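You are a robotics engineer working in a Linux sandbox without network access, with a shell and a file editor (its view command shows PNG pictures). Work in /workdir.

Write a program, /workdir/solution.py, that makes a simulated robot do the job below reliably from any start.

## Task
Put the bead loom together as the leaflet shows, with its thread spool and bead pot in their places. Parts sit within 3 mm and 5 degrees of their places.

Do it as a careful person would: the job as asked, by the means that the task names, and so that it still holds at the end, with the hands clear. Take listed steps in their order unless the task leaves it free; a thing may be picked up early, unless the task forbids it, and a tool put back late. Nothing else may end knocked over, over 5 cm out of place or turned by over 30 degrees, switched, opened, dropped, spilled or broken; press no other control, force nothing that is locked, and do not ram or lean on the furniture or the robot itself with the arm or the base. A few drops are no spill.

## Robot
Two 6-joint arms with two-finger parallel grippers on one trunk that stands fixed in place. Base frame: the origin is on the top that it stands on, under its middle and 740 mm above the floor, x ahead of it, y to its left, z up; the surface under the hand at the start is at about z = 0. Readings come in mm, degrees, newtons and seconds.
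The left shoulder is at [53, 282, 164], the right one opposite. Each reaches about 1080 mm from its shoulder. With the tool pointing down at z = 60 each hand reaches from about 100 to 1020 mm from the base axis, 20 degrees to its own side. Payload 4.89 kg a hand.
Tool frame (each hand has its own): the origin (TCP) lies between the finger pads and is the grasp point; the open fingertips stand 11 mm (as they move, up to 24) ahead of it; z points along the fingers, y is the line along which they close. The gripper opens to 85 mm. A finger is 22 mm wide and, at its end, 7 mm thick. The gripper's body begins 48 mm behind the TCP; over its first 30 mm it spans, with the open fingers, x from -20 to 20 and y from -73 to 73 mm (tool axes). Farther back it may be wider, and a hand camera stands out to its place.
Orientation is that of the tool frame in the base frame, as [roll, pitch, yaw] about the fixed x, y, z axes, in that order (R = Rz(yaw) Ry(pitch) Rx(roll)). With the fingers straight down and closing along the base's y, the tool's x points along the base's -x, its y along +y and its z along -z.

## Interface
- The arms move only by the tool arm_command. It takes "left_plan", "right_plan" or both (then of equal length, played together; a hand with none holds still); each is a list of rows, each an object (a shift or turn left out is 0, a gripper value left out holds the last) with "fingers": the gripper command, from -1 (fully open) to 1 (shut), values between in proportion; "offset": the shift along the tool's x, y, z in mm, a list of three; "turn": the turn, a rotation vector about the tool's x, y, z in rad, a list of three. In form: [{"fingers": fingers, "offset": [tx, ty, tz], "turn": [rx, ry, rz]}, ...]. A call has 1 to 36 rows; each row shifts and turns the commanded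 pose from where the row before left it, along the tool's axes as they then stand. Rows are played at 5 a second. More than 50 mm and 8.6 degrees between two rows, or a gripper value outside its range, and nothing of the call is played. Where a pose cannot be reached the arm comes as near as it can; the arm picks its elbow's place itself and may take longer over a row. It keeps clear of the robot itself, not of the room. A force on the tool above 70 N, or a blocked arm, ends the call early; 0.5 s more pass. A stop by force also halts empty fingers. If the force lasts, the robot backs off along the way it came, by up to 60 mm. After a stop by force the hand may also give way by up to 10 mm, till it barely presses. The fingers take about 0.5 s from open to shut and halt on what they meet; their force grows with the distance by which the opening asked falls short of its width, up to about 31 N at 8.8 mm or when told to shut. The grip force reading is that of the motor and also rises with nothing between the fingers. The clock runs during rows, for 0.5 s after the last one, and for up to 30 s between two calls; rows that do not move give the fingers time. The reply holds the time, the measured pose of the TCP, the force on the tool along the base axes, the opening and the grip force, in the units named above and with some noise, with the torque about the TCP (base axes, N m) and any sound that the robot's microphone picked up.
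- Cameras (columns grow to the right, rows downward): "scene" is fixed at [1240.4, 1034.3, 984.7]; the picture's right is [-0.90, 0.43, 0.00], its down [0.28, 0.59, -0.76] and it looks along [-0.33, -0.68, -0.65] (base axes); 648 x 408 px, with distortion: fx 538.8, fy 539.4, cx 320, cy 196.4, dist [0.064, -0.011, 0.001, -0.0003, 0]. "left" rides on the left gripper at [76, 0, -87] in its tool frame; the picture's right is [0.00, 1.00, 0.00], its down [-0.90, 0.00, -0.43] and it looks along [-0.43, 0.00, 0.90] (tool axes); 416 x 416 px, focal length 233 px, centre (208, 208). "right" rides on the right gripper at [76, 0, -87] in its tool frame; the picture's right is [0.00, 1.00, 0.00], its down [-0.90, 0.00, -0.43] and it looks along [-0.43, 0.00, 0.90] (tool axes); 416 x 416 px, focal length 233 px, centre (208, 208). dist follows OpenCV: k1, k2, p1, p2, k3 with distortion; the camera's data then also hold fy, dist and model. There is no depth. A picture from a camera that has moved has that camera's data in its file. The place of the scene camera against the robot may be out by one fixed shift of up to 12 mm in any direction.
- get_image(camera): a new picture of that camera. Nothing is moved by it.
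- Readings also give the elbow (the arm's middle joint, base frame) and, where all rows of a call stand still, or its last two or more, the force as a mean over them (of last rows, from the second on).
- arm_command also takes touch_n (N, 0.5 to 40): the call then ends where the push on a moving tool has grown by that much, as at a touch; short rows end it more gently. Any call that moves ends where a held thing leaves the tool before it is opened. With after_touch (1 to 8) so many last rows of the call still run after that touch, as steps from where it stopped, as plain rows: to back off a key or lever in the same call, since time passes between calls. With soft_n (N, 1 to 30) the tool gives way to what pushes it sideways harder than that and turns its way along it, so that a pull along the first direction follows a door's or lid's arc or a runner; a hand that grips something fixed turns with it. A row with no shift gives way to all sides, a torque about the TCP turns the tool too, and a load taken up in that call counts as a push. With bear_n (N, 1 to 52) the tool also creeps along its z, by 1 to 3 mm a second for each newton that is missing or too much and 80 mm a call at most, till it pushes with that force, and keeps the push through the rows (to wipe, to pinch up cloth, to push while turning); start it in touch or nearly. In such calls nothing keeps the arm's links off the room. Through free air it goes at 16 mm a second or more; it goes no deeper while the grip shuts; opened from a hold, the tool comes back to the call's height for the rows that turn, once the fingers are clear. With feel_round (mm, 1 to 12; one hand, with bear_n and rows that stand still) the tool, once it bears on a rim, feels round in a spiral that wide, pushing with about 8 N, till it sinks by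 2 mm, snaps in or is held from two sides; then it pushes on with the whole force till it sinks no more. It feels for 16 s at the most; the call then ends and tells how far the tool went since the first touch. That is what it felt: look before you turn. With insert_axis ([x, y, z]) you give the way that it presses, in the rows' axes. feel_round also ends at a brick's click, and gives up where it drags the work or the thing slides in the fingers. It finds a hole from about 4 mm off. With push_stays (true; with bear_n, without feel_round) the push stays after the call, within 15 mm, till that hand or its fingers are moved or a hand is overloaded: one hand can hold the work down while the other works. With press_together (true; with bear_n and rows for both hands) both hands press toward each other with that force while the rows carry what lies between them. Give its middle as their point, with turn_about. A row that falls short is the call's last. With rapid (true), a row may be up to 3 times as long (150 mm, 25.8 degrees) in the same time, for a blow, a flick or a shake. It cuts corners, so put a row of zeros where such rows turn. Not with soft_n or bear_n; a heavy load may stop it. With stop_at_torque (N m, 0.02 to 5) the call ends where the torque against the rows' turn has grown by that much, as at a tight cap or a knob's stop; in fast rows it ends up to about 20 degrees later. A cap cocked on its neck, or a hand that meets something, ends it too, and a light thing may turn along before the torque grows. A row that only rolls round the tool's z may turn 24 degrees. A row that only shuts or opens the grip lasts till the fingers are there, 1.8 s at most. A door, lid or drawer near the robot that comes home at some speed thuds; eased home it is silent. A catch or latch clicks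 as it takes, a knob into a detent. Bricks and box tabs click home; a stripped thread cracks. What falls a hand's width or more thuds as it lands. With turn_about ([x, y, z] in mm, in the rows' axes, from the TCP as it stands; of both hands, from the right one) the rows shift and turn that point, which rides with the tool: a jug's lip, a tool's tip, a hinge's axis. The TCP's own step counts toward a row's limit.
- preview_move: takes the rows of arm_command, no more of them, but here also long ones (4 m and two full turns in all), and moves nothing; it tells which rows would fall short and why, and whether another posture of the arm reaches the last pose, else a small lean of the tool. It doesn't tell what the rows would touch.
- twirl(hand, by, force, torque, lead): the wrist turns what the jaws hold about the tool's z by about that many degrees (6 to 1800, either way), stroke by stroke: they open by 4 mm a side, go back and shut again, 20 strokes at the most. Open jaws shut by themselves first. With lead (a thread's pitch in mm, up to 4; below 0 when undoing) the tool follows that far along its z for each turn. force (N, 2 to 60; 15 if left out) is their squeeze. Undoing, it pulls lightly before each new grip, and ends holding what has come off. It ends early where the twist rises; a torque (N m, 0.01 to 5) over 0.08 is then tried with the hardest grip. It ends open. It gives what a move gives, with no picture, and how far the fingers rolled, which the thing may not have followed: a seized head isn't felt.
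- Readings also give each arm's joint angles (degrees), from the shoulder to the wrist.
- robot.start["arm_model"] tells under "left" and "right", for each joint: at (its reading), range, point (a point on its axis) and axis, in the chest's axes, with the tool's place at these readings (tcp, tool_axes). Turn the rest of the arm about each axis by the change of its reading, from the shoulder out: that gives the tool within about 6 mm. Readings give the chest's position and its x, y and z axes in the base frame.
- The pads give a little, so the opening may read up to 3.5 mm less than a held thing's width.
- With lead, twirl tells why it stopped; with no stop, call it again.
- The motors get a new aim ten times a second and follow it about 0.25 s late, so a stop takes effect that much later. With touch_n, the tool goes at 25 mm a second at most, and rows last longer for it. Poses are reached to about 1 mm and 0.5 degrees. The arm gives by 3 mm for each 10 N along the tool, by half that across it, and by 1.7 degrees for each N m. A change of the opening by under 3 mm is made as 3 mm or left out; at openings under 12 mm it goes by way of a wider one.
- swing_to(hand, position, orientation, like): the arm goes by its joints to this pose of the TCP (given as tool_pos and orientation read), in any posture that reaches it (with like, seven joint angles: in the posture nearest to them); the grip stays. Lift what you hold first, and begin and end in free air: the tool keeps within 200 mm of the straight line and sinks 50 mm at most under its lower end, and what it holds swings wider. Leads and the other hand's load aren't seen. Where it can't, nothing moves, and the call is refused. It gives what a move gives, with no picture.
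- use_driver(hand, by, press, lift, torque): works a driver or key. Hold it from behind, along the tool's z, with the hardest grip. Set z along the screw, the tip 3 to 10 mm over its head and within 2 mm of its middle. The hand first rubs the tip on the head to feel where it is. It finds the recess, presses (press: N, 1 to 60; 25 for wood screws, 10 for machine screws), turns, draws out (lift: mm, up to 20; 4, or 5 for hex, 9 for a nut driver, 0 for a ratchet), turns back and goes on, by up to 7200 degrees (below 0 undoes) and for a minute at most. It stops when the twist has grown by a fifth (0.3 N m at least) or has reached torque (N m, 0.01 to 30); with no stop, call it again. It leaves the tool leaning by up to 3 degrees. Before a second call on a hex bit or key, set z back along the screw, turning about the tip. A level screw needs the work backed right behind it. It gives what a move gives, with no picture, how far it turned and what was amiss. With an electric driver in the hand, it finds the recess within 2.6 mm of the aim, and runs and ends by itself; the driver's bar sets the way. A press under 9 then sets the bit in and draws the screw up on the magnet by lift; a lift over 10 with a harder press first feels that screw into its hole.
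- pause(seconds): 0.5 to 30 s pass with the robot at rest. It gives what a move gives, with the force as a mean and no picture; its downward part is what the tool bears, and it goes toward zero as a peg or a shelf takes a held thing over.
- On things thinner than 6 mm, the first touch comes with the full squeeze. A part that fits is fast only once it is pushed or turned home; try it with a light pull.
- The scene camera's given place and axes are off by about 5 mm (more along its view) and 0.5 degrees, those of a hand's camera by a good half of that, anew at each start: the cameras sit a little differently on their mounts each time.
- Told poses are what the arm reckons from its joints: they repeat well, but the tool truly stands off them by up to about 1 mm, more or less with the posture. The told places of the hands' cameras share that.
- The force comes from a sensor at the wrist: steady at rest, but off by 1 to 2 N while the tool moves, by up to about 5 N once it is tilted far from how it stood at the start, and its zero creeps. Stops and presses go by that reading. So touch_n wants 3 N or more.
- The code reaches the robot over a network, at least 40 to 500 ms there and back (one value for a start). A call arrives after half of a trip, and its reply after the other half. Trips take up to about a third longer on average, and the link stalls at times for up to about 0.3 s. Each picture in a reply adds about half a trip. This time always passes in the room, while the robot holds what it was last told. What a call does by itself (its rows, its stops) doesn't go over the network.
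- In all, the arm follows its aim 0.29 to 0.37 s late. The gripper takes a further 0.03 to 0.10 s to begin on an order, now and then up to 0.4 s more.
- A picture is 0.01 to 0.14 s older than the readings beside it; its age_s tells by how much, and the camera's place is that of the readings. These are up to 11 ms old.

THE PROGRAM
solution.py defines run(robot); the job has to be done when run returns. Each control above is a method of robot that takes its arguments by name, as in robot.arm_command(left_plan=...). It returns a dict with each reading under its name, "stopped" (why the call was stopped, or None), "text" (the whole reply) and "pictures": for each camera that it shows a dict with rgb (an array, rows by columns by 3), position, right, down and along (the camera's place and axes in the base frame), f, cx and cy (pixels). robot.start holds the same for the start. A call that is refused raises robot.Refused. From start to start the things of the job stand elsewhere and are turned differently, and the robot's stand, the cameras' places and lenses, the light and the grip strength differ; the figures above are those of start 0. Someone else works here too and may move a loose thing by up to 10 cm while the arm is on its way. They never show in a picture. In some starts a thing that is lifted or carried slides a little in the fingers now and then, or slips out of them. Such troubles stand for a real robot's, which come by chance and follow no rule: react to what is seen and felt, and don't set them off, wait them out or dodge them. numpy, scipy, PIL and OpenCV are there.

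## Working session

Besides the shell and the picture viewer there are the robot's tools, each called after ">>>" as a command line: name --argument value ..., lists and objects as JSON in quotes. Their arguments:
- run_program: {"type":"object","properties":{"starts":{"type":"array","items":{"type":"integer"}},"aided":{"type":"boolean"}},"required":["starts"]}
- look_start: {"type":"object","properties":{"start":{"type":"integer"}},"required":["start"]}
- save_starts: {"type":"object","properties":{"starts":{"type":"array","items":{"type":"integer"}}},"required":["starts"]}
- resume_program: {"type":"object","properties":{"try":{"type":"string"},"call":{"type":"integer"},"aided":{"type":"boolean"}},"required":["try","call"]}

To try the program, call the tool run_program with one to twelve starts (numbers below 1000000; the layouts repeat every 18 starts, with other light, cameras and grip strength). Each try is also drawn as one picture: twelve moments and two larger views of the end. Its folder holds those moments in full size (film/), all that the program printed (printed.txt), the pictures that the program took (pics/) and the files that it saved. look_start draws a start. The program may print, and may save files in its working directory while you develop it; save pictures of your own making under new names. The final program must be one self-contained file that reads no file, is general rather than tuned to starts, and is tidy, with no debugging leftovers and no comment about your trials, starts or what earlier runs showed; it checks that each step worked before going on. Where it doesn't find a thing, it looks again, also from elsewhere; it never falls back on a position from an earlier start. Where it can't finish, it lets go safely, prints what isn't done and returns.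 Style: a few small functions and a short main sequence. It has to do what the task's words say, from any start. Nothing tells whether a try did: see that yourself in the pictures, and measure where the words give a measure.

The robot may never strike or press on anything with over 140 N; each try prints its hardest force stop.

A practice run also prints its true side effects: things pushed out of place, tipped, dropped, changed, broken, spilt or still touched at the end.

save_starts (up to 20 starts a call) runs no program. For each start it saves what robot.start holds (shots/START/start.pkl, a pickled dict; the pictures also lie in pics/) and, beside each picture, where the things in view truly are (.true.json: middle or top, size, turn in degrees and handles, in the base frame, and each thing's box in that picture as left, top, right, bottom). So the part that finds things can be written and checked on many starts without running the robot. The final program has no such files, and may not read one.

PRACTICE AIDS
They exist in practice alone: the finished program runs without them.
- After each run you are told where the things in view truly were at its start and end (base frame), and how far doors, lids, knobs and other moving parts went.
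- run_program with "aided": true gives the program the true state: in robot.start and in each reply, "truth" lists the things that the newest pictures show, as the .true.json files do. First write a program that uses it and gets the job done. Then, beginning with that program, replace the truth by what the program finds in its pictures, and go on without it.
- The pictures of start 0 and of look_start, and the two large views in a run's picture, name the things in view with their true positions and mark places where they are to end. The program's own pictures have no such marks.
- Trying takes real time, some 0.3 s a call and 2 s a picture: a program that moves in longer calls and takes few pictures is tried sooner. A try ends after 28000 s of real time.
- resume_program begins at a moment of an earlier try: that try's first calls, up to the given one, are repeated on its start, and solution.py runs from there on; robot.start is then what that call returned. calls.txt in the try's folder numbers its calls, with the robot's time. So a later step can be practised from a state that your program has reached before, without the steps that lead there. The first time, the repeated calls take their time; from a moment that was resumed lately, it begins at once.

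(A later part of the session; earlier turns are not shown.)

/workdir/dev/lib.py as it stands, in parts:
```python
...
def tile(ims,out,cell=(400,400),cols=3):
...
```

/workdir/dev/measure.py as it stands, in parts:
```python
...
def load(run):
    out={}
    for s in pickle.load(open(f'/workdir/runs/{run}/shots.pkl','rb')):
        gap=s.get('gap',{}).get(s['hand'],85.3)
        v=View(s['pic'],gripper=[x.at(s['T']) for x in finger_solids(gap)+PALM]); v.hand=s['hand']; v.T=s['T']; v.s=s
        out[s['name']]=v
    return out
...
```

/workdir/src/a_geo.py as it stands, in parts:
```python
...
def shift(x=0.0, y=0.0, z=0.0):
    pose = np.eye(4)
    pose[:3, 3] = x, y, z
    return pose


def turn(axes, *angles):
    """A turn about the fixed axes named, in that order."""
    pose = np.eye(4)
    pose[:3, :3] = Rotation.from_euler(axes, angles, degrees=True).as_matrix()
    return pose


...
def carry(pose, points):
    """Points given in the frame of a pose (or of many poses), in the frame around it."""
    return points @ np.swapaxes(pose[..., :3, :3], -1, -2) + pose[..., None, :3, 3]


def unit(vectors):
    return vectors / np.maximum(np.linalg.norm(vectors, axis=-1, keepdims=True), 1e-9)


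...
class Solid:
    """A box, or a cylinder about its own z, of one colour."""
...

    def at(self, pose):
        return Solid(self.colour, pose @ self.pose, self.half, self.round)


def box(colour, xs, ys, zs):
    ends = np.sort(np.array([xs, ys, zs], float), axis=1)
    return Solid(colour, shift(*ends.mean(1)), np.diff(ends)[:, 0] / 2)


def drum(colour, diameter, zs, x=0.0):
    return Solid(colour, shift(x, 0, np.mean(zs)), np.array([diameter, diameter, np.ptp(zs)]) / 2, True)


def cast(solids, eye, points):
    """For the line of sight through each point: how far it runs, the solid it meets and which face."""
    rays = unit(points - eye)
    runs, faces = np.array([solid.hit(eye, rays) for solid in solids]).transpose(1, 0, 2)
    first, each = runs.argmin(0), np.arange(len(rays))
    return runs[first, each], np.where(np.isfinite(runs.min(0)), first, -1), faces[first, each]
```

```bash
cd /workdir && cat dev/lib.py dev/data.py dev/k1.py dev/x4.py dev/measure.py dev/dry.py; cat dev/x3.py
```

```text
import glob,pickle,os
_src=''.join(open(f).read() for f in sorted(glob.glob('/workdir/src/*.py')))
exec(compile(_src,'/workdir/solution_all.py','exec'))
open('/workdir/solution_all.py','w').write(_src)
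def overlay(view,things,others=(),scale=3,crop=True,reach=3):
    im=cv2.resize(np.clip(view.rgb,0,255).astype('u1')[:,:,::-1],None,fx=scale,fy=scale,interpolation=cv2.INTER_CUBIC)
    allp=[]
    for t in things:
        e=visible_edges(t,view,others)
        if not len(e.points): continue
        P,g,off,w=match_edges(e,t.pose,view,reach)
        px=(view.project(P)+.5)*scale-.5; allp.append(px)
        for p,o,ww in zip(px,off,w):
            c=(255,0,0) if ww<0.1 else (0,255,0) if abs(o)<0.7 else (0,0,255)
            cv2.circle(im,(int(round(p[0])),int(round(p[1]))),1,c,-1)
    if crop and allp:
        a=np.vstack(allp); lo=np.maximum(a.min(0)-25,0).astype(int); hi=(a.max(0)+25).astype(int)
        im=im[lo[1]:hi[1],lo[0]:hi[0]]
    return im
def tile(ims,out,cell=(400,400),cols=3):
    o=[]
    for im in ims:
        s=min(cell[0]/im.shape[1],cell[1]/im.shape[0])
        im=cv2.resize(im,None,fx=s,fy=s,interpolation=cv2.INTER_AREA if s<1 else cv2.INTER_LINEAR)[:cell[1],:cell[0]]
        c=np.zeros((cell[1],cell[0],3),'u1');c[:im.shape[0],:im.shape[1]]=im;o.append(c)
    while len(o)%cols:o.append(o[0]*0)
    cv2.imwrite(out,np.vstack([np.hstack(o[i:i+cols]) for i in range(0,len(o),cols)]))
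from lib import *
import json
NAMES={'loom base':'base','notched side plate':'plate','wooden roller':'roller','steel warp bar':'bar','purple thread spool':'spool','orange bead pot':'pot','leaflet':'leaflet','slotted stand':'stand','roller rest':'rest'}
def to_thing(t):
    k=NAMES[t['name']]; x,y,z=t['centre']; yaw=t['yaw']
    if k in('roller','bar'): return Thing(k,shift(x,y,z)@turn('z',yaw)@turn('x',90))
    if k=='plate': return Thing(k,shift(x,y,z-41)@turn('z',yaw+180))
    return Thing(k,shift(x,y,0)@turn('z',yaw))
def load(st):
    S=pickle.load(open(glob.glob(f'/workdir/runs/00[67]_start{st}/shots.pkl')[0],'rb'))
    T={}
    for s in S:
        for t in s['truth']:
            if t['name'] in NAMES: T.setdefault((t['name'],tuple(t['centre'])),t)
    return {s['name']:s for s in S},[to_thing(t) for t in T.values()],list(T.values())
if __name__=='__main__':
    for st in range(18,36):
        S,T,raw=load(st)
        print(st,len(S),[(t.kind,t.pose[:2,3].tolist(),r['yaw']) for t,r in zip(T,raw) if t.kind in('rest','stand')],len(T))


import pickle
def toolT(r,h): return shift(*r[h+'_tool_pos'])@turn('xyz',*r[h+'_orientation'])
def pose(p,R): return shift(*p)@R
def down(yaw=0,tilt=0,az=0): return turn('z',az)@turn('y',-tilt)@turn('z',yaw-az)@DOWN
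def look(target,dist,R):
    return shift(*target)@R@shift(*(-dist*np.array([-0.431,0,0.902])-[76,0,-87.]))
class Arm:
    def __init__(s,robot,h):
        s.r=robot;s.h=h;s.T=toolT(robot.start,h);s.last=robot.start
    def go(s,T,step=45,ang=8,**k):
        q0,q1=joints_for(s.h,s.T),joints_for(s.h,T)
        assert np.isfinite(q1).all(),T
        n=1
        while True:
            P=arm_at(s.h,np.linspace(q0,q1,n+1))[0]
            st=np.array([step_between(a,b) for a,b in zip(P,P[1:])])
            if np.linalg.norm(st[:,:3],axis=1).max()<=step and np.degrees(np.linalg.norm(st[:,3:],axis=1).max())<=ang and np.abs(q1-q0).max()/n<12: break
            n+=1
        rows=[{'offset':x[:3].tolist(),'turn':x[3:].tolist()} for x in st]
        for i in range(0,len(rows),34):
            s.last=s.r.arm_command(**{s.h+'_plan':rows[i:i+34]+([{},{}] if not k else [])},**k)
        s.T=T.copy()
        M=toolT(s.last,s.h)
        log(s.h,'t',s.last['time'],'err',np.round(M[:3,3]-T[:3,3],1),np.round(np.degrees(step_between(T,M)[3:]),2),'stop',s.last['stopped'])
        return s.last
LOG=open('log.txt','w') if 'run' in dir() or __name__!='lib' else None
def log(*a): print(*a,file=LOG,flush=True)
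def run(robot):
    shots=[]
    A={h:Arm(robot,h) for h in('left','right')}
    def last(): return max(A['left'].last,A['right'].last,key=lambda r:r['time'])
    def snap(cam,name):
        r=robot.get_image(camera=cam)
        shots.append(dict(name=name,hand=cam,pic=r['pictures'][cam],T=None if cam=='scene' else toolT(last(),cam),truth=r.get('truth')))
    for h,a in A.items():
        T=a.T.copy();T[2,3]=430;a.go(T)
    for h,a in A.items():
        s=1 if h=='left' else -1
        a.go(pose([500,s*260,430],down(0)));snap(h,'lf0'+h)
    snap('scene','scene')
    base=[t for sh in shots for t in sh['truth'] if t['name']=='loom base'][0]
    for h,a in A.items():
        s=1 if h=='left' else -1
        a.go(pose([690,s*260,360],down(0,-15,0)));snap(h,'lf1'+h)
        for i,(x,y,z,t) in enumerate([(800,480,250,0),(860,430,220,15),(800,270,250,0),(860,200,220,15),(790,50,250,0),(840,-20,220,15)]):
            a.go(pose([x,s*y,z],down(0,t,0)));snap(h,'ov%d'%i+h)
        bx,by=base['centre'][:2]
        az=np.degrees(np.arctan2(by-s*380,bx-60))
        for i,yaw in enumerate((0,80,-80,150)):
            for t in range(0,40,5):
                T=look([bx-20,by+s*30,20],230,down(az+yaw*(1 if h=='left' else -1),t,az))
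                q=joints_for(h,T)
                if np.isfinite(q).all() and q[2]>35: break
            else: continue
            a.go(T);snap(h,'cal%d'%i+h)
        a.go(pose([750,s*250,300],down(0)))
        a.go(pose([480,s*450,430],down(0)))
    pickle.dump(shots,open('shots.pkl','wb'))
from lib import *
np.set_printoptions(precision=2,suppress=True,linewidth=170)
def load(run):
    out={}
    for s in pickle.load(open(f'/workdir/runs/{run}/shots.pkl','rb')):
        gap=s.get('gap',{}).get(s['hand'],85.3)
        v=View(s['pic'],gripper=[x.at(s['T']) for x in finger_solids(gap)+PALM]); v.hand=s['hand']; v.T=s['T']; v.s=s
        out[s['name']]=v
    return out
A=load('003_start4');B=load('005_start4')
mount={'left':np.eye(4),'right':np.eye(4)}
def setm():
    for v in list(A.values())+list(B.values()): v.pose=v.given@mount[v.hand]
def bundle(thing,views,make,p0,sig,free_pose,cal=True,others=(),reaches=(8,6,4,3,2,2,2)):
    """fit pose + mounts + shape parameters (finite differences on edge points)"""
    p=np.array(p0,float)
    for reach in reaches:
        SHAPES[thing.kind]=make(*p); setm()
        rows=[];rs=[];ws=[]
        for v in views:
            e=visible_edges(thing,v,others)
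            if not len(e.points): continue
            P,g,off,w=match_edges(e,thing.pose,v,reach)
            J=np.zeros((len(P),18+len(p)))
            J[:,:6]=motion_terms(P,g,thing.pose)
            k=6 if v.hand=='left' else 12
            if cal: J[:,k:k+6]=-motion_terms(P,g,v.pose)
            S0=make(*p)
            D=np.array([np.abs(s.distance(e.points)) for s in S0])
            # owner: solid for which the point is on an edge
            loc=[(e.points-s.pose[:3,3])/s.half for s in S0]
            sc=np.array([D[i]+ (np.abs(np.hypot(l[:,0],l[:,1])-1)*s.half[0] if s.round else np.sort(np.abs(np.abs(l)-1)*s.half,1)[:,1]) for i,(l,s) in enumerate(zip(loc,S0))])
            own=sc.argmin(0)
            for j in range(len(p)):
                q=p.copy();q[j]+=0.01;S1=make(*q)
                d=np.array([loc[o][i]*S1[o].half+S1[o].pose[:3,3] for i,o in enumerate(own)])-e.points
                J[:,18+j]=dot(d/0.01,g@thing.pose[:3,:3])
            rows.append(J);rs.append(off);ws.append(w)
        J=np.vstack(rows);r=np.hstack(rs);w0=np.hstack(ws)
        pr=np.r_[free_pose,[3,3,3,.006,.006,.006]*2,sig]
        cur=np.r_[np.zeros(6),step_between(np.eye(4),mount['left'])*cal,step_between(np.eye(4),mount['right'])*cal,p-p0]
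        x=np.zeros(len(pr))
        for it in range(6):
            w=w0/(1+((r-J@x)/max(0.4,reach/4))**2)**2
            H=J.T@(J*w[:,None])+np.diag(1/pr**2)
            x=np.linalg.solve(H,J.T@(w*r)-cur/pr**2)
        thing.pose=thing.pose@step_pose(x[:6])
        if cal: mount['left']=mount['left']@step_pose(x[6:12]);mount['right']=mount['right']@step_pose(x[12:18])
        p+=x[18:]
    res=r-J@x
    SHAPES[thing.kind]=make(*p); setm()
    print(thing.kind,'n',len(r),'med res',np.median(np.abs(res[w0>.2])).round(2),'pos',thing.pose[:3,3],'rpy',Rotation.from_matrix(thing.pose[:3,:3]).as_euler('xyz',True))
    import inspect
    print('  ',{n:round(float(a),2) for n,a in zip(inspect.signature(make).parameters,p)})
    return p
def mkbase(L,W,top,sx,sy,sl,sw,px,pd,wx,wd,ph):
    return [box("wood",(-L,L),(-W,W),(0,top)),drum("brass",pd,(top,ph),px),drum("well",wd,(top-1,top+.01),wx)]+[box("slot",(x-sl/2,x+sl/2),(y-sw/2,y+sw/2),(top-1,top+.01)) for x in(-sx,sx) for y in(-sy,sy)]
base=Thing('base',shift(875,-15,0)@turn('z',-90))
bv=[A[n] for n in('b0','b1','b2','b3','lb0','lb1','lb2')]+[B[n] for n in('b0','b1','b2','b3','b4','lb0','lb1','lb2','lb3','lb4')]
pl=Thing('plate',shift(834,-129,14)@turn('z',-90))
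p=bundle(base,bv,mkbase,[155,64,20,112,42,61,13,-36,5,36,42,52],[.001,.001,.001,.001,.001,3,3,5,2,5,3,.01],np.array([5,5,.01,1e-5,1e-5,.05]))
for h in mount: s=step_between(np.eye(4),mount[h]);print(h,s[:3],np.degrees(s[3:]))
FREE=np.array([5,5,5,.1,.1,1e-5])
def mkroller(b,d,a,c,cd,L): return [drum('wood',d,(-b,b))]+[x for s in(-1,1) for x in(drum('brass',a,(s*b,s*c)),drum('red',cd,(s*c,s*L)))]
def mkbar(b,d,a,c,cd,L): return [drum('steel',d,(-b,b))]+[x for s in(-1,1) for x in(drum('brass',a,(s*b,s*c)),drum('brass',cd,(s*c,s*L)))]
def lying(x,y,z,yaw): return shift(x,y,z)@turn('z',yaw)@turn('x',90)
rol=Thing('roller',lying(794,337,11.4,78)); rv=[A['roller'],A['pot'],B['rol0'],B['rol1'],A['rest']]
bundle(rol,rv,mkroller,[35,22,8,50,23,59],[3]*6,FREE,False,reaches=(5,4,3,2,2,2))
rol2=Thing('roller',lying(793,267,11.4,-82)); rv2=[A['roller'],A['pot'],B['pot0'],A['bar'],A['rest'],B['bar0']]
bundle(rol2,rv2,mkroller,[35,22,8,50,23,59],[3]*6,FREE,False,reaches=(5,4,3,2,2,2))
bar=Thing('bar',lying(868,440,6,-73)); 
bundle(bar,[A['bar2'],B['bar1'],B['bar2'],B['bar3'],A['rest']],mkbar,[35,12,6,50,10,59],[3]*6,FREE,False,reaches=(5,4,3,2,2,2))
bar2=Thing('bar',lying(894,182,6,-90)); 
bundle(bar2,[A['bar'],B['bar0'],A['lb1'],A['rest']],mkbar,[35,12,6,50,10,59],[3]*6,FREE,False,[base],reaches=(5,4,3,2,2,2))
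UPR=np.array([5,5,.3,1e-5,1e-5,1e-5])
def mkspool(d,fd,f,h): return [drum("purple",d,(f,h-f)),drum("white",fd,(0,f)),drum("white",fd,(h-f,h))]
sp=Thing('spool',shift(1023,-231,0))
bundle(sp,[B['sp0'],B['sp1'],A['pl1'],A['pl2'],A['pl3']],mkspool,[28,30,2,38],[3,3,1,2],UPR,False,reaches=(5,4,3,2,2,2))
def mkpot(d,gd,l,h): return [drum("orange",d,(l,h)),drum("glass",gd,(0,l))]
pot=Thing('pot',shift(747,198,0))
bundle(pot,[B['pot0'],B['pot1'],A['pot'],A['roller']],mkpot,[40,38,27,35],[3,3,3,2],UPR,False,reaches=(5,4,3,2,2,2))
def mkplate(w,t,a,b,c,d,e,h1,f1,h2,f2): return [box('teal',(l,r),(-t,t),(0,h)) for l,r,h in((-w,a,h1),(a,b,f1),(b,c,h1),(c,d,h2),(d,e,f2),(e,w,h2))]
SHAPES['plate']=mkplate(30,6,-19,-9,3,12.5,20,55,44,82,71)
stand=Thing('stand',shift(913,-319,0)@turn('z',108))
pls=[Thing('plate',stand.pose@shift(x,0,5)@turn('z',90)) for x in(-69,-23,23,69)]
pv=[A[n] for n in('pl0','pl1','pl2','pl3')]+[B['pre'],B['at']]
for p_ in pls[::-1]: bundle(p_,pv,mkplate,[30,6,-19,-9,3,12.5,20,55,44,82,71],[2]*11,np.array([3,3,1,.03,.01,.03]),False,pls+[stand],reaches=(4,3,2,2,2))
def mkstand(L,W,h): return [box('walnut',(-L,L),(-W,W),(0,h))]
bundle(stand,pv,mkstand,[92,42,15],[1,1,2],np.array([3,3,.3,1e-5,1e-5,.03]),False,pls+[stand],reaches=(4,3,2,2,2))
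tile([overlay(A['roller'],[rol],scale=4),overlay(B['bar3'],[bar],scale=4),overlay(B['sp1'],[sp],scale=6),overlay(B['pot0'],[pot],scale=6),overlay(A['pl3'],pls,pls+[stand],scale=4),overlay(A['pl1'],pls,pls+[stand],scale=4)],'/workdir/v/a.png',(500,420),3)
import sys,pickle,numpy as np
ns={'__name__':'x'}
exec(open('solution.py').read(),ns)
import os; os.chdir('/tmp')
from scipy.spatial.transform import Rotation
class Fake:
    def __init__(s):
        s.start=pickle.load(open(f'/workdir/shots/{sys.argv[1]}/start.pkl','rb')); s.r=dict(s.start); s.T={h:ns['toolT'](s.start,h) for h in('left','right')}
    def arm_command(s,**k):
        for h in s.T:
            for row in k.get(h+'_plan',[]):
                s.T[h]=s.T[h]@ns['step_pose'](np.r_[row.get('offset',[0,0,0]),row.get('turn',[0,0,0])])
                q=ns['joints_for'](h,s.T[h]); c=ns['arm_at'](h,q)[1]
                P=np.vstack([np.linspace(a,b,30) for a,b in zip(c,c[1:])]); m=(np.abs(P[:,0]-560)<50)
                if m.any() and P[m,2].min()<315: print('low',h,s.T[h][:3,3].round(),P[m,2].min())
            s.r[h+'_tool_pos']=s.T[h][:3,3]; s.r[h+'_orientation']=Rotation.from_matrix(s.T[h][:3,:3]).as_euler('xyz',degrees=True)
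        s.r['time']+=1
        return dict(s.r)
    def get_image(s,camera):
        import json
        return dict(s.r,truth=json.load(open(f'/workdir/shots/{sys.argv[1]}/pics/000_scene.true.json'))['things'])
    def pause(s,seconds): return s.r
ns['run'](Fake())
def run(robot):
    shots=[]
    R=Arm(robot,'right');L=Arm(robot,'left')
    import builtins
    def snap(a,name):
        r=robot.get_image(camera=a.h)
        shots.append(dict(name=name,hand=a.h,pic=r['pictures'][a.h],T=toolT(last(),a.h),TT={h:toolT(last(),h) for h in('left','right')},gap={h:last()[h+'_finger_gap'] for h in('left','right')},truth=r.get('truth')))
        pickle.dump(shots,open('shots.pkl','wb'))
    def last(): return max(R.last,L.last,key=lambda r:r['time'])
    def grip(a,f):
        a.last=robot.arm_command(**{a.h+'_plan':[{'fingers':f},{},{}]})
        log('grip',f,a.last[a.h+'_finger_gap'],a.last[a.h+'_gripper_force'],a.last[a.h+'_force'])
    def up(a,z=330):
        T=a.T.copy();T[2,3]=z;a.go(T)
    up(R,400);up(L,400)
    R.go(pose([780,-150,300],down(0)))
    L.go(pose([700,350,400],down(0)))
    # base views for calibration
    for i,(yaw,t,az,d,p) in enumerate([(0,0,0,220,(875,-50)),(90,0,0,200,(850,-70)),(-90,15,20,200,(850,-80)),(150,0,0,200,(850,-80)),(45,15,20,170,(875,-60))]):
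        R.go(look([p[0],p[1],16],d+40,down(yaw,t,az)));snap(R,'b%d'%i)
    R.go(look([1023,-231,20],200,down(0,22,10)));snap(R,'sp0')
    R.go(look([1023,-231,20],160,down(0,28,10)));snap(R,'sp1')
    R.go(pose([860,-254,200],down(18)))
    R.go(pose([892,-254,150],down(18)));snap(R,'pre')
    grip(R,0.2)
    R.go(pose([892,-254,78],down(18)),step=10);snap(R,'at')
    grip(R,1);snap(R,'held0')
    R.go(pose([892,-254,150],down(18)),step=10);snap(R,'held1')
    R.go(pose([800,-70,300],down(0)))
    L.go(look([800,-70,270],215,down(-90,62,-90)));snap(L,'side0')
    L.go(look([800,-70,320],205,down(-90,50,-90)));snap(L,'side1')
    R.go(pose([800,-70,300],down(30)));snap(L,'side2')
    R.go(pose([800,-70,300],down(-30)));snap(L,'side3')
    L.go(pose([700,350,400],down(0)))
    R.go(pose([832,-123,200],down(90)))
    R.go(pose([832,-123,105],down(90)),step=20);snap(R,'over')
    R.go(pose([832,-123,70],down(90)),step=4,touch_n=6);log(R.last['text'])
    R.T=toolT(R.last,'right');snap(R,'in')
    log('mean',robot.pause(seconds=0.5)['right_force'])
    grip(R,0.45);snap(R,'released')
    R.go(pose([832,-123,170],down(90)),step=20);snap(R,'after')
    R.go(pose([700,-350,350],down(0)))
    L.go(pose([800,150,250],down(0)))
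    for i,(yaw,t,az,d,p) in enumerate([(0,0,0,220,(875,50)),(90,10,-20,200,(850,60)),(-90,0,0,200,(850,60)),(-150,0,0,200,(850,60)),(-45,15,-20,170,(875,30))]):
        L.go(look([p[0],p[1],16],d+40,down(yaw,t,az)));snap(L,'lb%d'%i)
    L.go(look([894,182,6],170,down(-90,0,0)));snap(L,'bar0')
    L.go(look([868,440,6],150,down(-163+180,0,0)));snap(L,'bar1')
    L.go(look([868,440,6],140,down(-73,0,0)));snap(L,'bar2')
    L.go(look([868,440,6],150,down(17-90,0,0)));snap(L,'bar3')
    L.go(look([794,337,11],160,down(78,0,0)));snap(L,'rol0')
    L.go(look([794,337,11],170,down(-12,0,0)));snap(L,'rol1')
    L.go(look([747,198,18],190,down(-90,25,-90)));snap(L,'pot0')
    L.go(look([747,198,18],170,down(-150,10,180)));snap(L,'pot1')
```

View /workdir/start0/pics/000_scene.png

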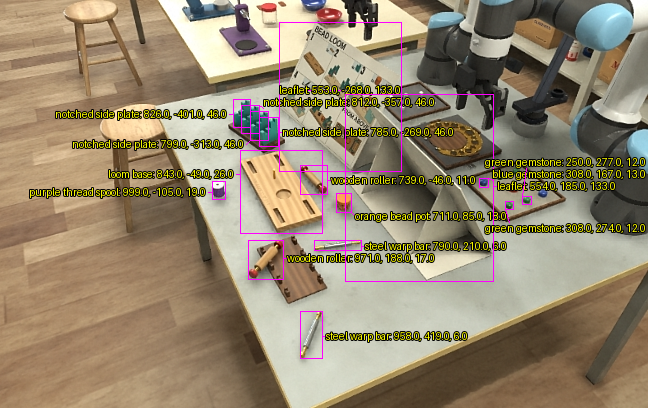

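```bash
cd /workdir && ls v | head -80; ls runs/005_start4 runs/005_start4/pics | head -70; python3 -c "
import json
d=json.load(open('shots/0/pics/000_scene.true.json'))
print(d.keys())
for t in d['things']: print(t)
"; cat runs/005_start4/log.txt | tail -50
```

```text
a.png
b.png
c.png
m0.png
m1.png
m2.png
runs/005_start4:
calls.txt
film
film.png
log.txt
pics
printed.txt
shots.pkl
solution.py

runs/005_start4/pics:
000_left.json
000_left.png
000_right.json
000_right.png
000_scene.json
000_scene.png
007_right.json
007_right.png
010_right.json
010_right.png
013_right.json
013_right.png
016_right.json
016_right.png
018_right.json
018_right.png
021_right.json
021_right.png
023_right.json
023_right.png
027_right.json
027_right.png
030_right.json
030_right.png
033_right.json
033_right.png
035_right.json
035_right.png
039_left.json
039_left.png
042_left.json
042_left.png
044_left.json
044_left.png
046_left.json
046_left.png
052_right.json
052_right.png
054_right.json
054_right.png
057_right.json
057_right.png
060_right.json
060_right.png
065_left.json
065_left.png
068_left.json
068_left.png
071_left.json
071_left.png
073_left.json
073_left.png
076_left.json
076_left.png
078_left.json
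078_left.png
081_left.json
081_left.png
083_left.json
dict_keys(['time_s', 'things'])
{'name': 'loom base', 'centre': [843.0, -49.0, 26.0], 'size': [310.0, 128.0, 52.0], 'yaw': 89.0, 'tilt': 0, 'foot_top_z': [0.0, 52.0], 'box': [240, 150, 322, 233]}
{'name': 'notched side plate', 'centre': [826.0, -401.0, 46.0], 'size': [60.0, 12.0, 82.0], 'yaw': 17.0, 'tilt': 0, 'foot_top_z': [5.0, 87.0], 'box': [233, 99, 250, 127]}
{'name': 'notched side plate', 'centre': [812.0, -357.0, 46.0], 'size': [60.0, 12.0, 82.0], 'yaw': 17.0, 'tilt': 0, 'foot_top_z': [5.0, 87.0], 'box': [241, 105, 259, 133]}
{'name': 'notched side plate', 'centre': [799.0, -313.0, 46.0], 'size': [60.0, 12.0, 82.0], 'yaw': 17.0, 'tilt': 0, 'foot_top_z': [5.0, 87.0], 'box': [250, 111, 268, 140]}
{'name': 'notched side plate', 'centre': [785.0, -269.0, 46.0], 'size': [60.0, 12.0, 82.0], 'yaw': 17.0, 'tilt': 0, 'foot_top_z': [5.0, 87.0], 'box': [259, 117, 278, 146]}
{'name': 'wooden roller', 'centre': [971.0, 188.0, 17.0], 'size': [23.0, 118.0, 23.0], 'yaw': 125.0, 'tilt': 1, 'foot_top_z': [5.0, 29.0], 'box': [248, 240, 283, 279]}
{'name': 'steel warp bar', 'centre': [958.0, 419.0, 6.0], 'size': [12.0, 118.0, 12.0], 'yaw': -44.0, 'tilt': 0, 'foot_top_z': [0.0, 12.0], 'box': [300, 311, 322, 358]}
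{'name': 'wooden roller', 'centre': [739.0, -46.0, 11.0], 'size': [23.0, 118.0, 23.0], 'yaw': -175.0, 'tilt': 0, 'foot_top_z': [0.0, 23.0], 'box': [300, 165, 327, 194]}
{'name': 'steel warp bar', 'centre': [790.0, 210.0, 6.0], 'size': [12.0, 118.0, 12.0], 'yaw': -104.0, 'tilt': 0, 'foot_top_z': [0.0, 12.0], 'box': [314, 240, 361, 250]}
{'name': 'purple thread spool', 'centre': [999.0, -105.0, 19.0], 'size': [32.0, 30.0, 38.0], 'yaw': -143.0, 'tilt': 0, 'foot_top_z': [0.0, 38.0], 'box': [212, 181, 225, 199]}
{'name': 'orange bead pot', 'centre': [711.0, 85.0, 18.0], 'size': [40.0, 40.0, 35.0], 'yaw': 65.0, 'tilt': 0, 'foot_top_z': [0.0, 35.0], 'box': [336, 193, 351, 212]}
{'name': 'leaflet', 'centre': [553.0, -268.0, 133.0], 'size': [420.0, 193.0, 265.0], 'yaw': 98.0, 'tilt': 0, 'foot_top_z': [0.0, 265.0], 'box': [279, 22, 401, 171]}
{'name': 'leaflet', 'centre': [554.0, 185.0, 133.0], 'size': [420.0, 193.0, 265.0], 'yaw': -90.0, 'tilt': 0, 'foot_top_z': [0.0, 265.0], 'box': [345, 94, 493, 281]}
{'name': 'green gemstone', 'centre': [308.0, 274.0, 12.0], 'size': [19.0, 19.0, 14.0], 'yaw': -90.0, 'tilt': 0, 'foot_top_z': [5.0, 20.0], 'box': [505, 201, 513, 209]}
{'name': 'blue gemstone', 'centre': [308.0, 167.0, 13.0], 'size': [23.0, 23.0, 16.0], 'yaw': -90.0, 'tilt': 0, 'foot_top_z': [5.0, 21.0], 'box': [479, 178, 488, 187]}
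{'name': 'green gemstone', 'centre': [250.0, 277.0, 12.0], 'size': [19.0, 19.0, 14.0], 'yaw': -90.0, 'tilt': 0, 'foot_top_z': [5.0, 20.0], 'box': [522, 196, 531, 204]}
grip 1 12.0 42.3 [0.1, -0.6, -0.3]
right t 47.5 err [-0.6 -0.2  0.4] [0.1 0.  0.1] stop None
right t 49.9 err [-0.7  0.   0. ] [-0.1 -0.1 -0.1] stop None
left t 53.8 err [-0.3  0.9  0. ] [-0.12  0.2  -0.33] stop None
left t 55.4 err [ 0.   0.4 -0.2] [-0.23  0.1  -0.19] stop None
right t 57.4 err [-0.7 -0.2  0. ] [0.  0.  0.1] stop None
right t 60.2 err [-0.4 -0.1  0.1] [0.1 0.  0. ] stop None
left t 64.0 err [-0.7  0.6  0.1] [0.2 0.2 0.1] stop None
right t 68.3 err [-0.7  0.   0.1] [0.2 0.2 0.2] stop None
right t 70.4 err [-0.2  0.2  0.4] [0.2 0.2 0.2] stop None
right t 72.2 err [-0.2  0.1 23.4] [0.2 0.1 0.2] stop stopped in row 6 (right hand): the force on the tool changed by as much as was asked; the commanded pose now lies on the row's line, as far along as the tool got
time: 72.2
left_tool_pos: [699.2, 350.5, 400.2]
left_orientation: [-179.8, -0.1, 179.9]
left_force: [0.2, -0.1, -0.8]
left_wrist_torque: [0.01, 0.03, 0.0]
left_finger_gap: 85.3
left_gripper_force: 0.1
left_joint angles: [-5.9, 20.0, 0.0, 58.3, 78.2, 89.8, -6.0]
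left_elbow: [205.9, 428.0, 562.9]
right_tool_pos: [831.8, -122.9, 93.4]
right_orientation: [-179.8, -0.1, -90.2]
right_force: [-0.2, -0.5, 1.0]
right_wrist_torque: [0.13, -0.02, 0.02]
right_finger_gap: 12.0
right_gripper_force: 43.0
right_joint angles: [11.8, 51.9, 0.0, 51.6, 103.6, 90.1, -78.1]
right_elbow: [386.1, -345.0, 426.2]
right joints allow a turn about the tool's z of: [250.0, -90.0]
chest position: [0.0, 0.1, 164.1]
chest axes: [[1.0, 0.0, 0.0], [0.0, 1.0, 0.0], [0.0, 0.0, 1.0]]
stopped in row 6 (right hand): the force on the tool changed by as much as was asked; the commanded pose now lies on the row's line, as far along as the tool got
mean [-0.3, -0.3, 0.3]
grip 0.45 23.1 0.1 [-0.1, -0.6, 0.0]
right t 76.9 err [ 0.7 -0.4 -0.4] [-0.1 -0.2 -0.3] stop None
right t 80.5 err [ 1.1 -1.2 -0.6] [-0.3  0.  -0.1] stop None
left t 83.0 err [-1.7 -0.6  0.3] [0.2 0.2 0.1] stop None
left t 84.9 err [-1.9 -0.7  0.9] [0.2 0.1 0.1] stop None
left t 88.5 err [-1.7 -1.2  1.2] [-0.11  0.1   0.  ] stop None
left t 94.3 err [-2.1 -1.   0.7] [ 0.  -0.2  0.1] stop None
left t 97.1 err [-1.3 -0.8  0.8] [ 0.1 -0.3  0.1] stop None
left t 101.1 err [-1.9 -1.2  1.3] [ 0.24 -0.13 -0.08] stop None
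left t 103.5 err [-1.5 -1.3  1. ] [ 0.2 -0.5  0.1] stop None
left t 107.5 err [-0.8 -1.5 -0.4] [0.3 0.4 0.2] stop None
left t 111.2 err [-0.9 -1.3 -0.6] [ 0.2 -0.1  0.1] stop None
left t 112.6 err [-1.  -1.8 -0.6] [ 0.2 -0.1  0. ] stop None
left t 117.6 err [-0.7 -1.2  0.1] [-0.2  0.4  0.1] stop None
left t 121.2 err [-1.4 -0.5  0.2] [0.3 0.2 0.2] stop None
left t 124.6 err [-1.  -0.6  1. ] [ 0.14 -0.5   0.09] stop None
left t 127.6 err [-1.3 -0.9  1.3] [-0.1  -0.23  0.3 ] stop None
```

```bash
cd /workdir/dev && cat > /tmp/q.py <<'E'
import sys; sys.path.insert(0,'/workdir/dev')
from data import *
S,T,raw=load(22)
ims=[]
for n in ['lf1right','lf1left','ov0left','ov2left','ov4left','ov4right','ov2right','ov0right','cal0right']:
    ims.append(S[n]['pic']['rgb'][:,:,::-1].copy())
tile(ims,'/workdir/v/a.png',(416,416),3)
S5={s['name']:s for s in pickle.load(open('/workdir/runs/005_start4/shots.pkl','rb'))}
tile([S5[n]['pic']['rgb'][:,:,::-1].copy() for n in ['pre','at','held0','over','in','after']],'/workdir/v/b.png',(500,500),3)
E
python3 /tmp/q.py
```

```text
(no output)
```

View /workdir/v/a.png

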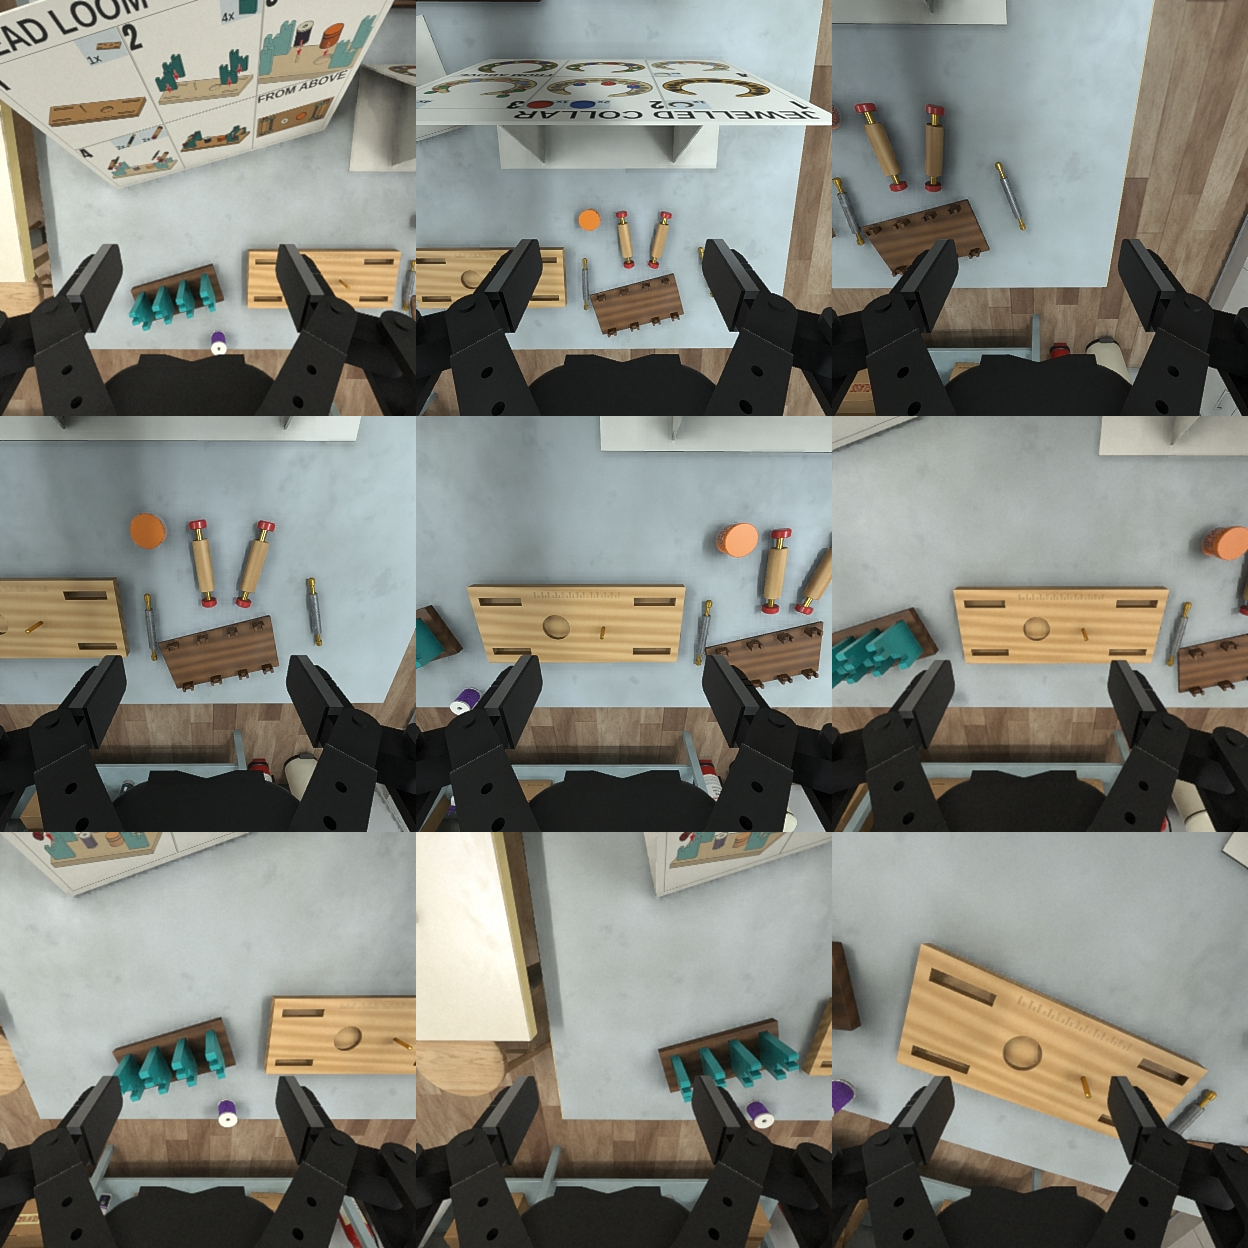

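View /workdir/v/b.png

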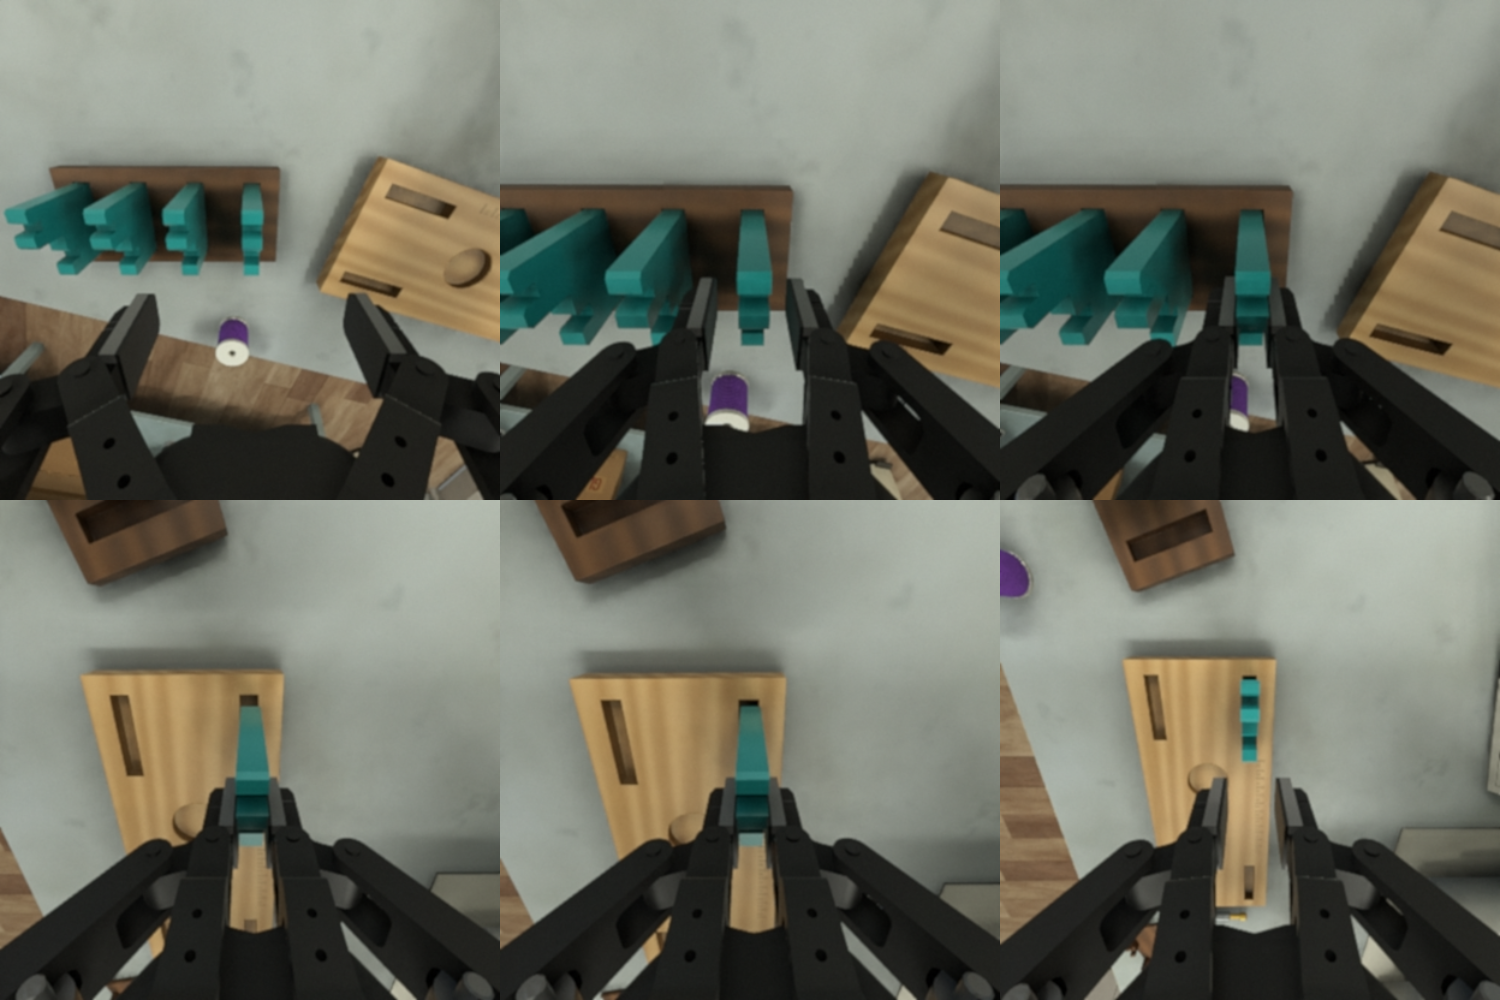

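```bash
cd /workdir && cat > src/b_kit.py <<'E'


# ---------------------------------------------------------------- the kit

BASE_TOP, SLOT_X, SLOT_Y, SLOT_FLOOR = 20.0, 112.0, 42.0, 6.0
PEG_X, PEG_TOP, WELL_X, WELL_FLOOR = -36.0, 52.0, 36.0, 12.0
RACK_X, RACK_FLOOR = (-69, -23, 23, 69), 5.0
LOW_NOTCH, HIGH_NOTCH = (-14.0, 44.0), (16.5, 71.5)      # middle and floor, from a plate's foot


def rod(body, diameter, axle, cap, cap_diameter):
    ends = [solid for side in (-1, 1) for solid in (drum("brass", axle, (side * 34.6, side * 50)),
                                                    drum(cap, cap_diameter, (side * 50, side * 58.8)))]
    return [drum(body, diameter, (-34.6, 34.6))] + ends


def comb(*teeth):
    return [box("teal", (left, right), (-6, 6), (0, top)) for left, right, top in teeth]


SHAPES = {
    "base": [box("wood", (-155, 155), (-64, 64), (0, BASE_TOP)), drum("brass", 5, (BASE_TOP, PEG_TOP), PEG_X),
             drum("well", 41.7, (BASE_TOP - 1, BASE_TOP + 0.01), WELL_X)]
            + [box("slot", (x - 30.4, x + 30.4), (y - 6.4, y + 6.4), (BASE_TOP - 1, BASE_TOP + 0.01))
               for x in (-SLOT_X, SLOT_X) for y in (-SLOT_Y, SLOT_Y)],
    "plate": comb((-30, -18.7, 55), (-18.7, -9.2, 44), (-9.2, 4, 55), (4, 12.8, 82), (12.8, 20.4, 71.5), (20.4, 30, 82)),
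    "roller": rod("wood", 22, 8, "red", 23),
    "bar": rod("steel", 12, 6, "brass", 10),
    "spool": [drum("purple", 30, (3, 35)), drum("white", 32, (0, 3)), drum("white", 32, (35, 38))],
    "pot": [drum("orange", 40, (27, 35)), drum("glass", 38, (0, 27))],
    "stand": [box("walnut", (-92, 92), (-42, 42), (0, 15))],
    "rest": [box("walnut", (-94, 94), (-50, 50), (0, 5))]
            + [box("walnut", (x - 9, x + 9), (y - 4, y + 4), (5, 24)) for x in RACK_X for y in (-42, 42)],
    "leaflet": [slab("white", (-210, 210), (-96.5, 0), (55, 265), 3), box("white", (-210, 210), (-96.5, 96.5), (0, 3))]
               + [slab("white", (x - 2, x + 2), (70, -9), (-10, 160), 40) for x in (-126, 126)],
}
BOUNDS = {kind: bounding_box(solids) for kind, solids in SHAPES.items()}


@dataclass(eq=False)
class Thing:
    kind: str
    pose: np.ndarray

    def solids(self):
        return [solid.at(self.pose) for solid in SHAPES[self.kind]]


def slot_pose(end, side):
    """A plate's place in the base's frame: tall side towards the middle."""
    return shift(end * SLOT_X, side * SLOT_Y, SLOT_FLOOR) @ turn("z", 90 + 90 * end)


def notch_pose(end, notch, axle):
    """A rod's place in the base's frame: across the two plates at one end."""
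    return shift(end * (SLOT_X - notch[0]), 0, SLOT_FLOOR + notch[1] + axle / 2) @ turn("x", 90)


PLACES = {      # in the leaflet's order
    "plate": [slot_pose(end, side) for end in (-1, 1) for side in (-1, 1)],
    "spool": [shift(PEG_X, 0, BASE_TOP)],
    "pot": [shift(WELL_X, 0, WELL_FLOOR)],
    "roller": [notch_pose(end, LOW_NOTCH, 8) for end in (-1, 1)],
    "bar": [notch_pose(end, HIGH_NOTCH, 6) for end in (-1, 1)],
}
E
python3 - <<'E'
import re
p='/workdir/src/a_geo.py'; s=open(p).read()
s=s.replace('''    def at(self, pose):
        return Solid''','''    def skin(self, spacing):
        """Points spread over its surface."""
        ticks = [np.linspace(-1, 1, int(np.ceil(2 * half / spacing)) + 1) for half in self.half]
        points = np.stack(np.meshgrid(*ticks), -1).reshape(-1, 3)
        points = points[np.abs(points).max(1) == 1]
        if self.round:
            points[:, :2] = unit(points[:, :2]) * np.abs(points[:, :2]).max(1, keepdims=True)
        return carry(self.pose, points * self.half)

    def at(self, pose):
        return Solid''')
s=s.replace('''def cast(solids''','''def slab(colour, xs, start, end, thickness):
    """A box that slants from one point to another, each given by its y and z."""
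    (y0, z0), (y1, z1) = start, end
    pose = shift(np.mean(xs), (y0 + y1) / 2, (z0 + z1) / 2) @ turn("x", np.degrees(np.arctan2(z1 - z0, y1 - y0)))
    return Solid(colour, pose, np.array([np.ptp(xs), np.hypot(y1 - y0, z1 - z0), thickness]) / 2)


def skin_of(solids, spacing):
    return np.vstack([solid.skin(spacing) for solid in solids])


def bounding_box(solids):
    points = skin_of(solids, 10)
    return box("", *np.stack([points.min(0), points.max(0)], 1))


def cast(solids''')
open(p,'w').write(s)
E
cat > /tmp/q.py <<'E'
import sys; sys.path.insert(0,'/workdir/dev')
from data import *
for st in range(18,36):
    S,T,raw=load(st)
    print(st,' '.join(f"{t.kind[:3]}({r['centre'][0]:.0f},{r['centre'][1]:.0f},{r['centre'][2]:.0f}|{r['yaw']:.0f})" for t,r in zip(T,raw) if t.kind!='plate'))
E
python3 /tmp/q.py
```

```text
18 bas(843,-49,26|89) rol(971,188,17|125) bar(958,419,6|-44) rol(739,-46,11|-175) bar(790,210,6|-104) spo(999,-105,19|-143) pot(711,85,18|65) lea(554,185,133|-90) lea(553,-268,133|98) res(925,227,12|92) sta(806,-335,8|107)
19 bas(772,48,26|-92) rol(1028,185,11|165) bar(915,81,6|176) rol(924,238,22|89) bar(919,380,8|46) spo(768,-259,19|-132) pot(722,256,18|-24) lea(554,185,133|-90) lea(572,-303,133|85) res(924,256,12|89) sta(870,-222,8|79)
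20 bas(870,11,26|95) rol(1016,76,11|13) bar(682,211,6|-167) rol(722,72,11|25) bar(848,190,6|75) spo(930,-363,19|145) pot(746,256,18|-80) lea(554,235,133|-90) lea(575,-221,133|93) res(904,308,12|97) sta(805,-295,8|67)
21 bas(843,-47,26|90) rol(997,-39,11|-103) bar(911,202,12|-176) rol(747,311,11|-171) bar(939,412,6|59) spo(764,-273,19|-132) pot(769,172,18|142) lea(554,185,133|-90) lea(550,-265,133|96) res(942,238,12|75) sta(942,-334,8|124)
22 bas(875,-15,26|-90) rol(794,337,11|78) bar(894,182,6|-90) rol(793,267,11|-82) bar(868,440,6|-73) spo(1023,-231,19|141) pot(747,198,18|24) lea(554,235,133|-90) lea(537,-260,133|106) res(944,293,12|106) sta(913,-319,8|108)
23 bas(826,49,26|100) rol(984,34,11|44) bar(991,285,6|-38) rol(930,551,12|104) bar(824,463,6|-24) spo(699,36,19|159) pot(833,327,18|-25) lea(554,285,133|-90) lea(527,-200,133|87) res(940,383,12|86) sta(846,-259,8|99)
24 bas(834,-77,26|79) rol(979,-69,11|-156) bar(752,262,6|-159) rol(1001,51,11|-64) bar(887,334,6|-98) spo(841,-562,19|11) pot(824,201,18|-111) lea(554,135,133|-90) lea(540,-339,133|86) res(943,216,12|79) sta(805,-378,8|94)
25 bas(836,-90,26|90) rol(975,31,11|-141) bar(930,124,12|-93) rol(726,80,11|165) bar(819,321,6|24) spo(742,-395,19|-2) pot(703,-175,18|-6) lea(526,-325,133|88) lea(554,135,133|-90) res(960,211,12|86) sta(923,-373,8|125)
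26 bas(896,-28,26|176) rol(769,248,11|-131) bar(871,481,6|-31) rol(969,482,11|-144) bar(712,374,6|4) spo(863,-413,19|34) pot(825,375,18|-79) lea(515,-184,133|87) lea(554,285,133|-90) res(919,362,12|92) sta(885,-222,8|105)
27 bas(838,16,26|91) rol(984,99,11|167) bar(841,286,6|-180) rol(970,421,15|-18) bar(719,292,6|-7) spo(728,35,19|-143) pot(970,-24,18|-58) lea(563,-232,133|81) lea(554,235,133|-90) res(952,295,12|73) sta(842,-292,8|99)
28 bas(885,-34,26|-133) rol(943,179,22|85) bar(959,413,6|30) rol(770,316,11|27) bar(885,288,10|38) spo(793,-234,19|65) pot(704,184,18|161) lea(518,-285,133|79) lea(554,185,133|-90) res(950,248,12|85) sta(894,-374,8|79)
29 bas(821,-89,26|97) rol(739,220,11|-120) bar(934,353,6|-117) rol(989,37,11|-82) bar(858,210,12|49) spo(996,-215,19|-109) pot(804,127,18|-81) lea(554,135,133|-90) lea(534,-322,133|91) res(900,200,12|89) sta(932,-415,8|116)
30 bas(806,70,26|86) rol(895,500,11|-166) bar(742,262,6|98) rol(996,139,11|61) bar(802,427,6|-172) spo(750,-195,19|-45) pot(743,322,18|-6) lea(554,285,133|-90) lea(546,-219,133|84) res(939,351,12|106) sta(918,-257,8|65)
31 bas(857,-93,26|2) rol(950,395,17|14) bar(721,334,6|139) rol(722,176,11|-10) bar(820,201,6|157) spo(982,-246,19|-160) pot(923,51,18|147) lea(554,235,133|-90) lea(520,-215,133|90) res(973,311,12|87) sta(841,-322,8|70)
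32 bas(849,88,26|161) rol(955,265,22|88) bar(949,505,6|-41) rol(957,316,22|88) bar(765,297,6|-106) spo(992,-375,19|113) pot(740,468,18|48) lea(554,285,133|-90) lea(543,-175,133|92) res(958,334,12|88) sta(912,-156,8|99)
33 bas(841,-72,26|-134) rol(926,178,17|-84) bar(889,376,6|-150) rol(953,360,15|179) bar(772,256,6|99) spo(788,-327,19|26) pot(766,198,18|-87) lea(554,135,133|-90) lea(545,-349,133|88) res(963,234,12|102) sta(915,-359,8|107)
34 bas(793,12,26|-69) rol(930,236,22|90) bar(823,398,6|-154) rol(934,443,11|106) bar(689,266,6|-15) spo(961,-52,19|123) pot(995,122,18|155) lea(554,235,133|-90) lea(523,-236,133|92) res(930,305,12|90) sta(783,-271,8|91)
35 bas(924,5,26|-90) rol(790,83,11|161) bar(967,457,6|92) rol(777,254,11|-90) bar(948,344,12|116) spo(833,-430,19|125) pot(733,-19,18|2) lea(554,235,133|-90) lea(586,-233,133|93) res(989,333,12|88) sta(814,-276,8|104)
```

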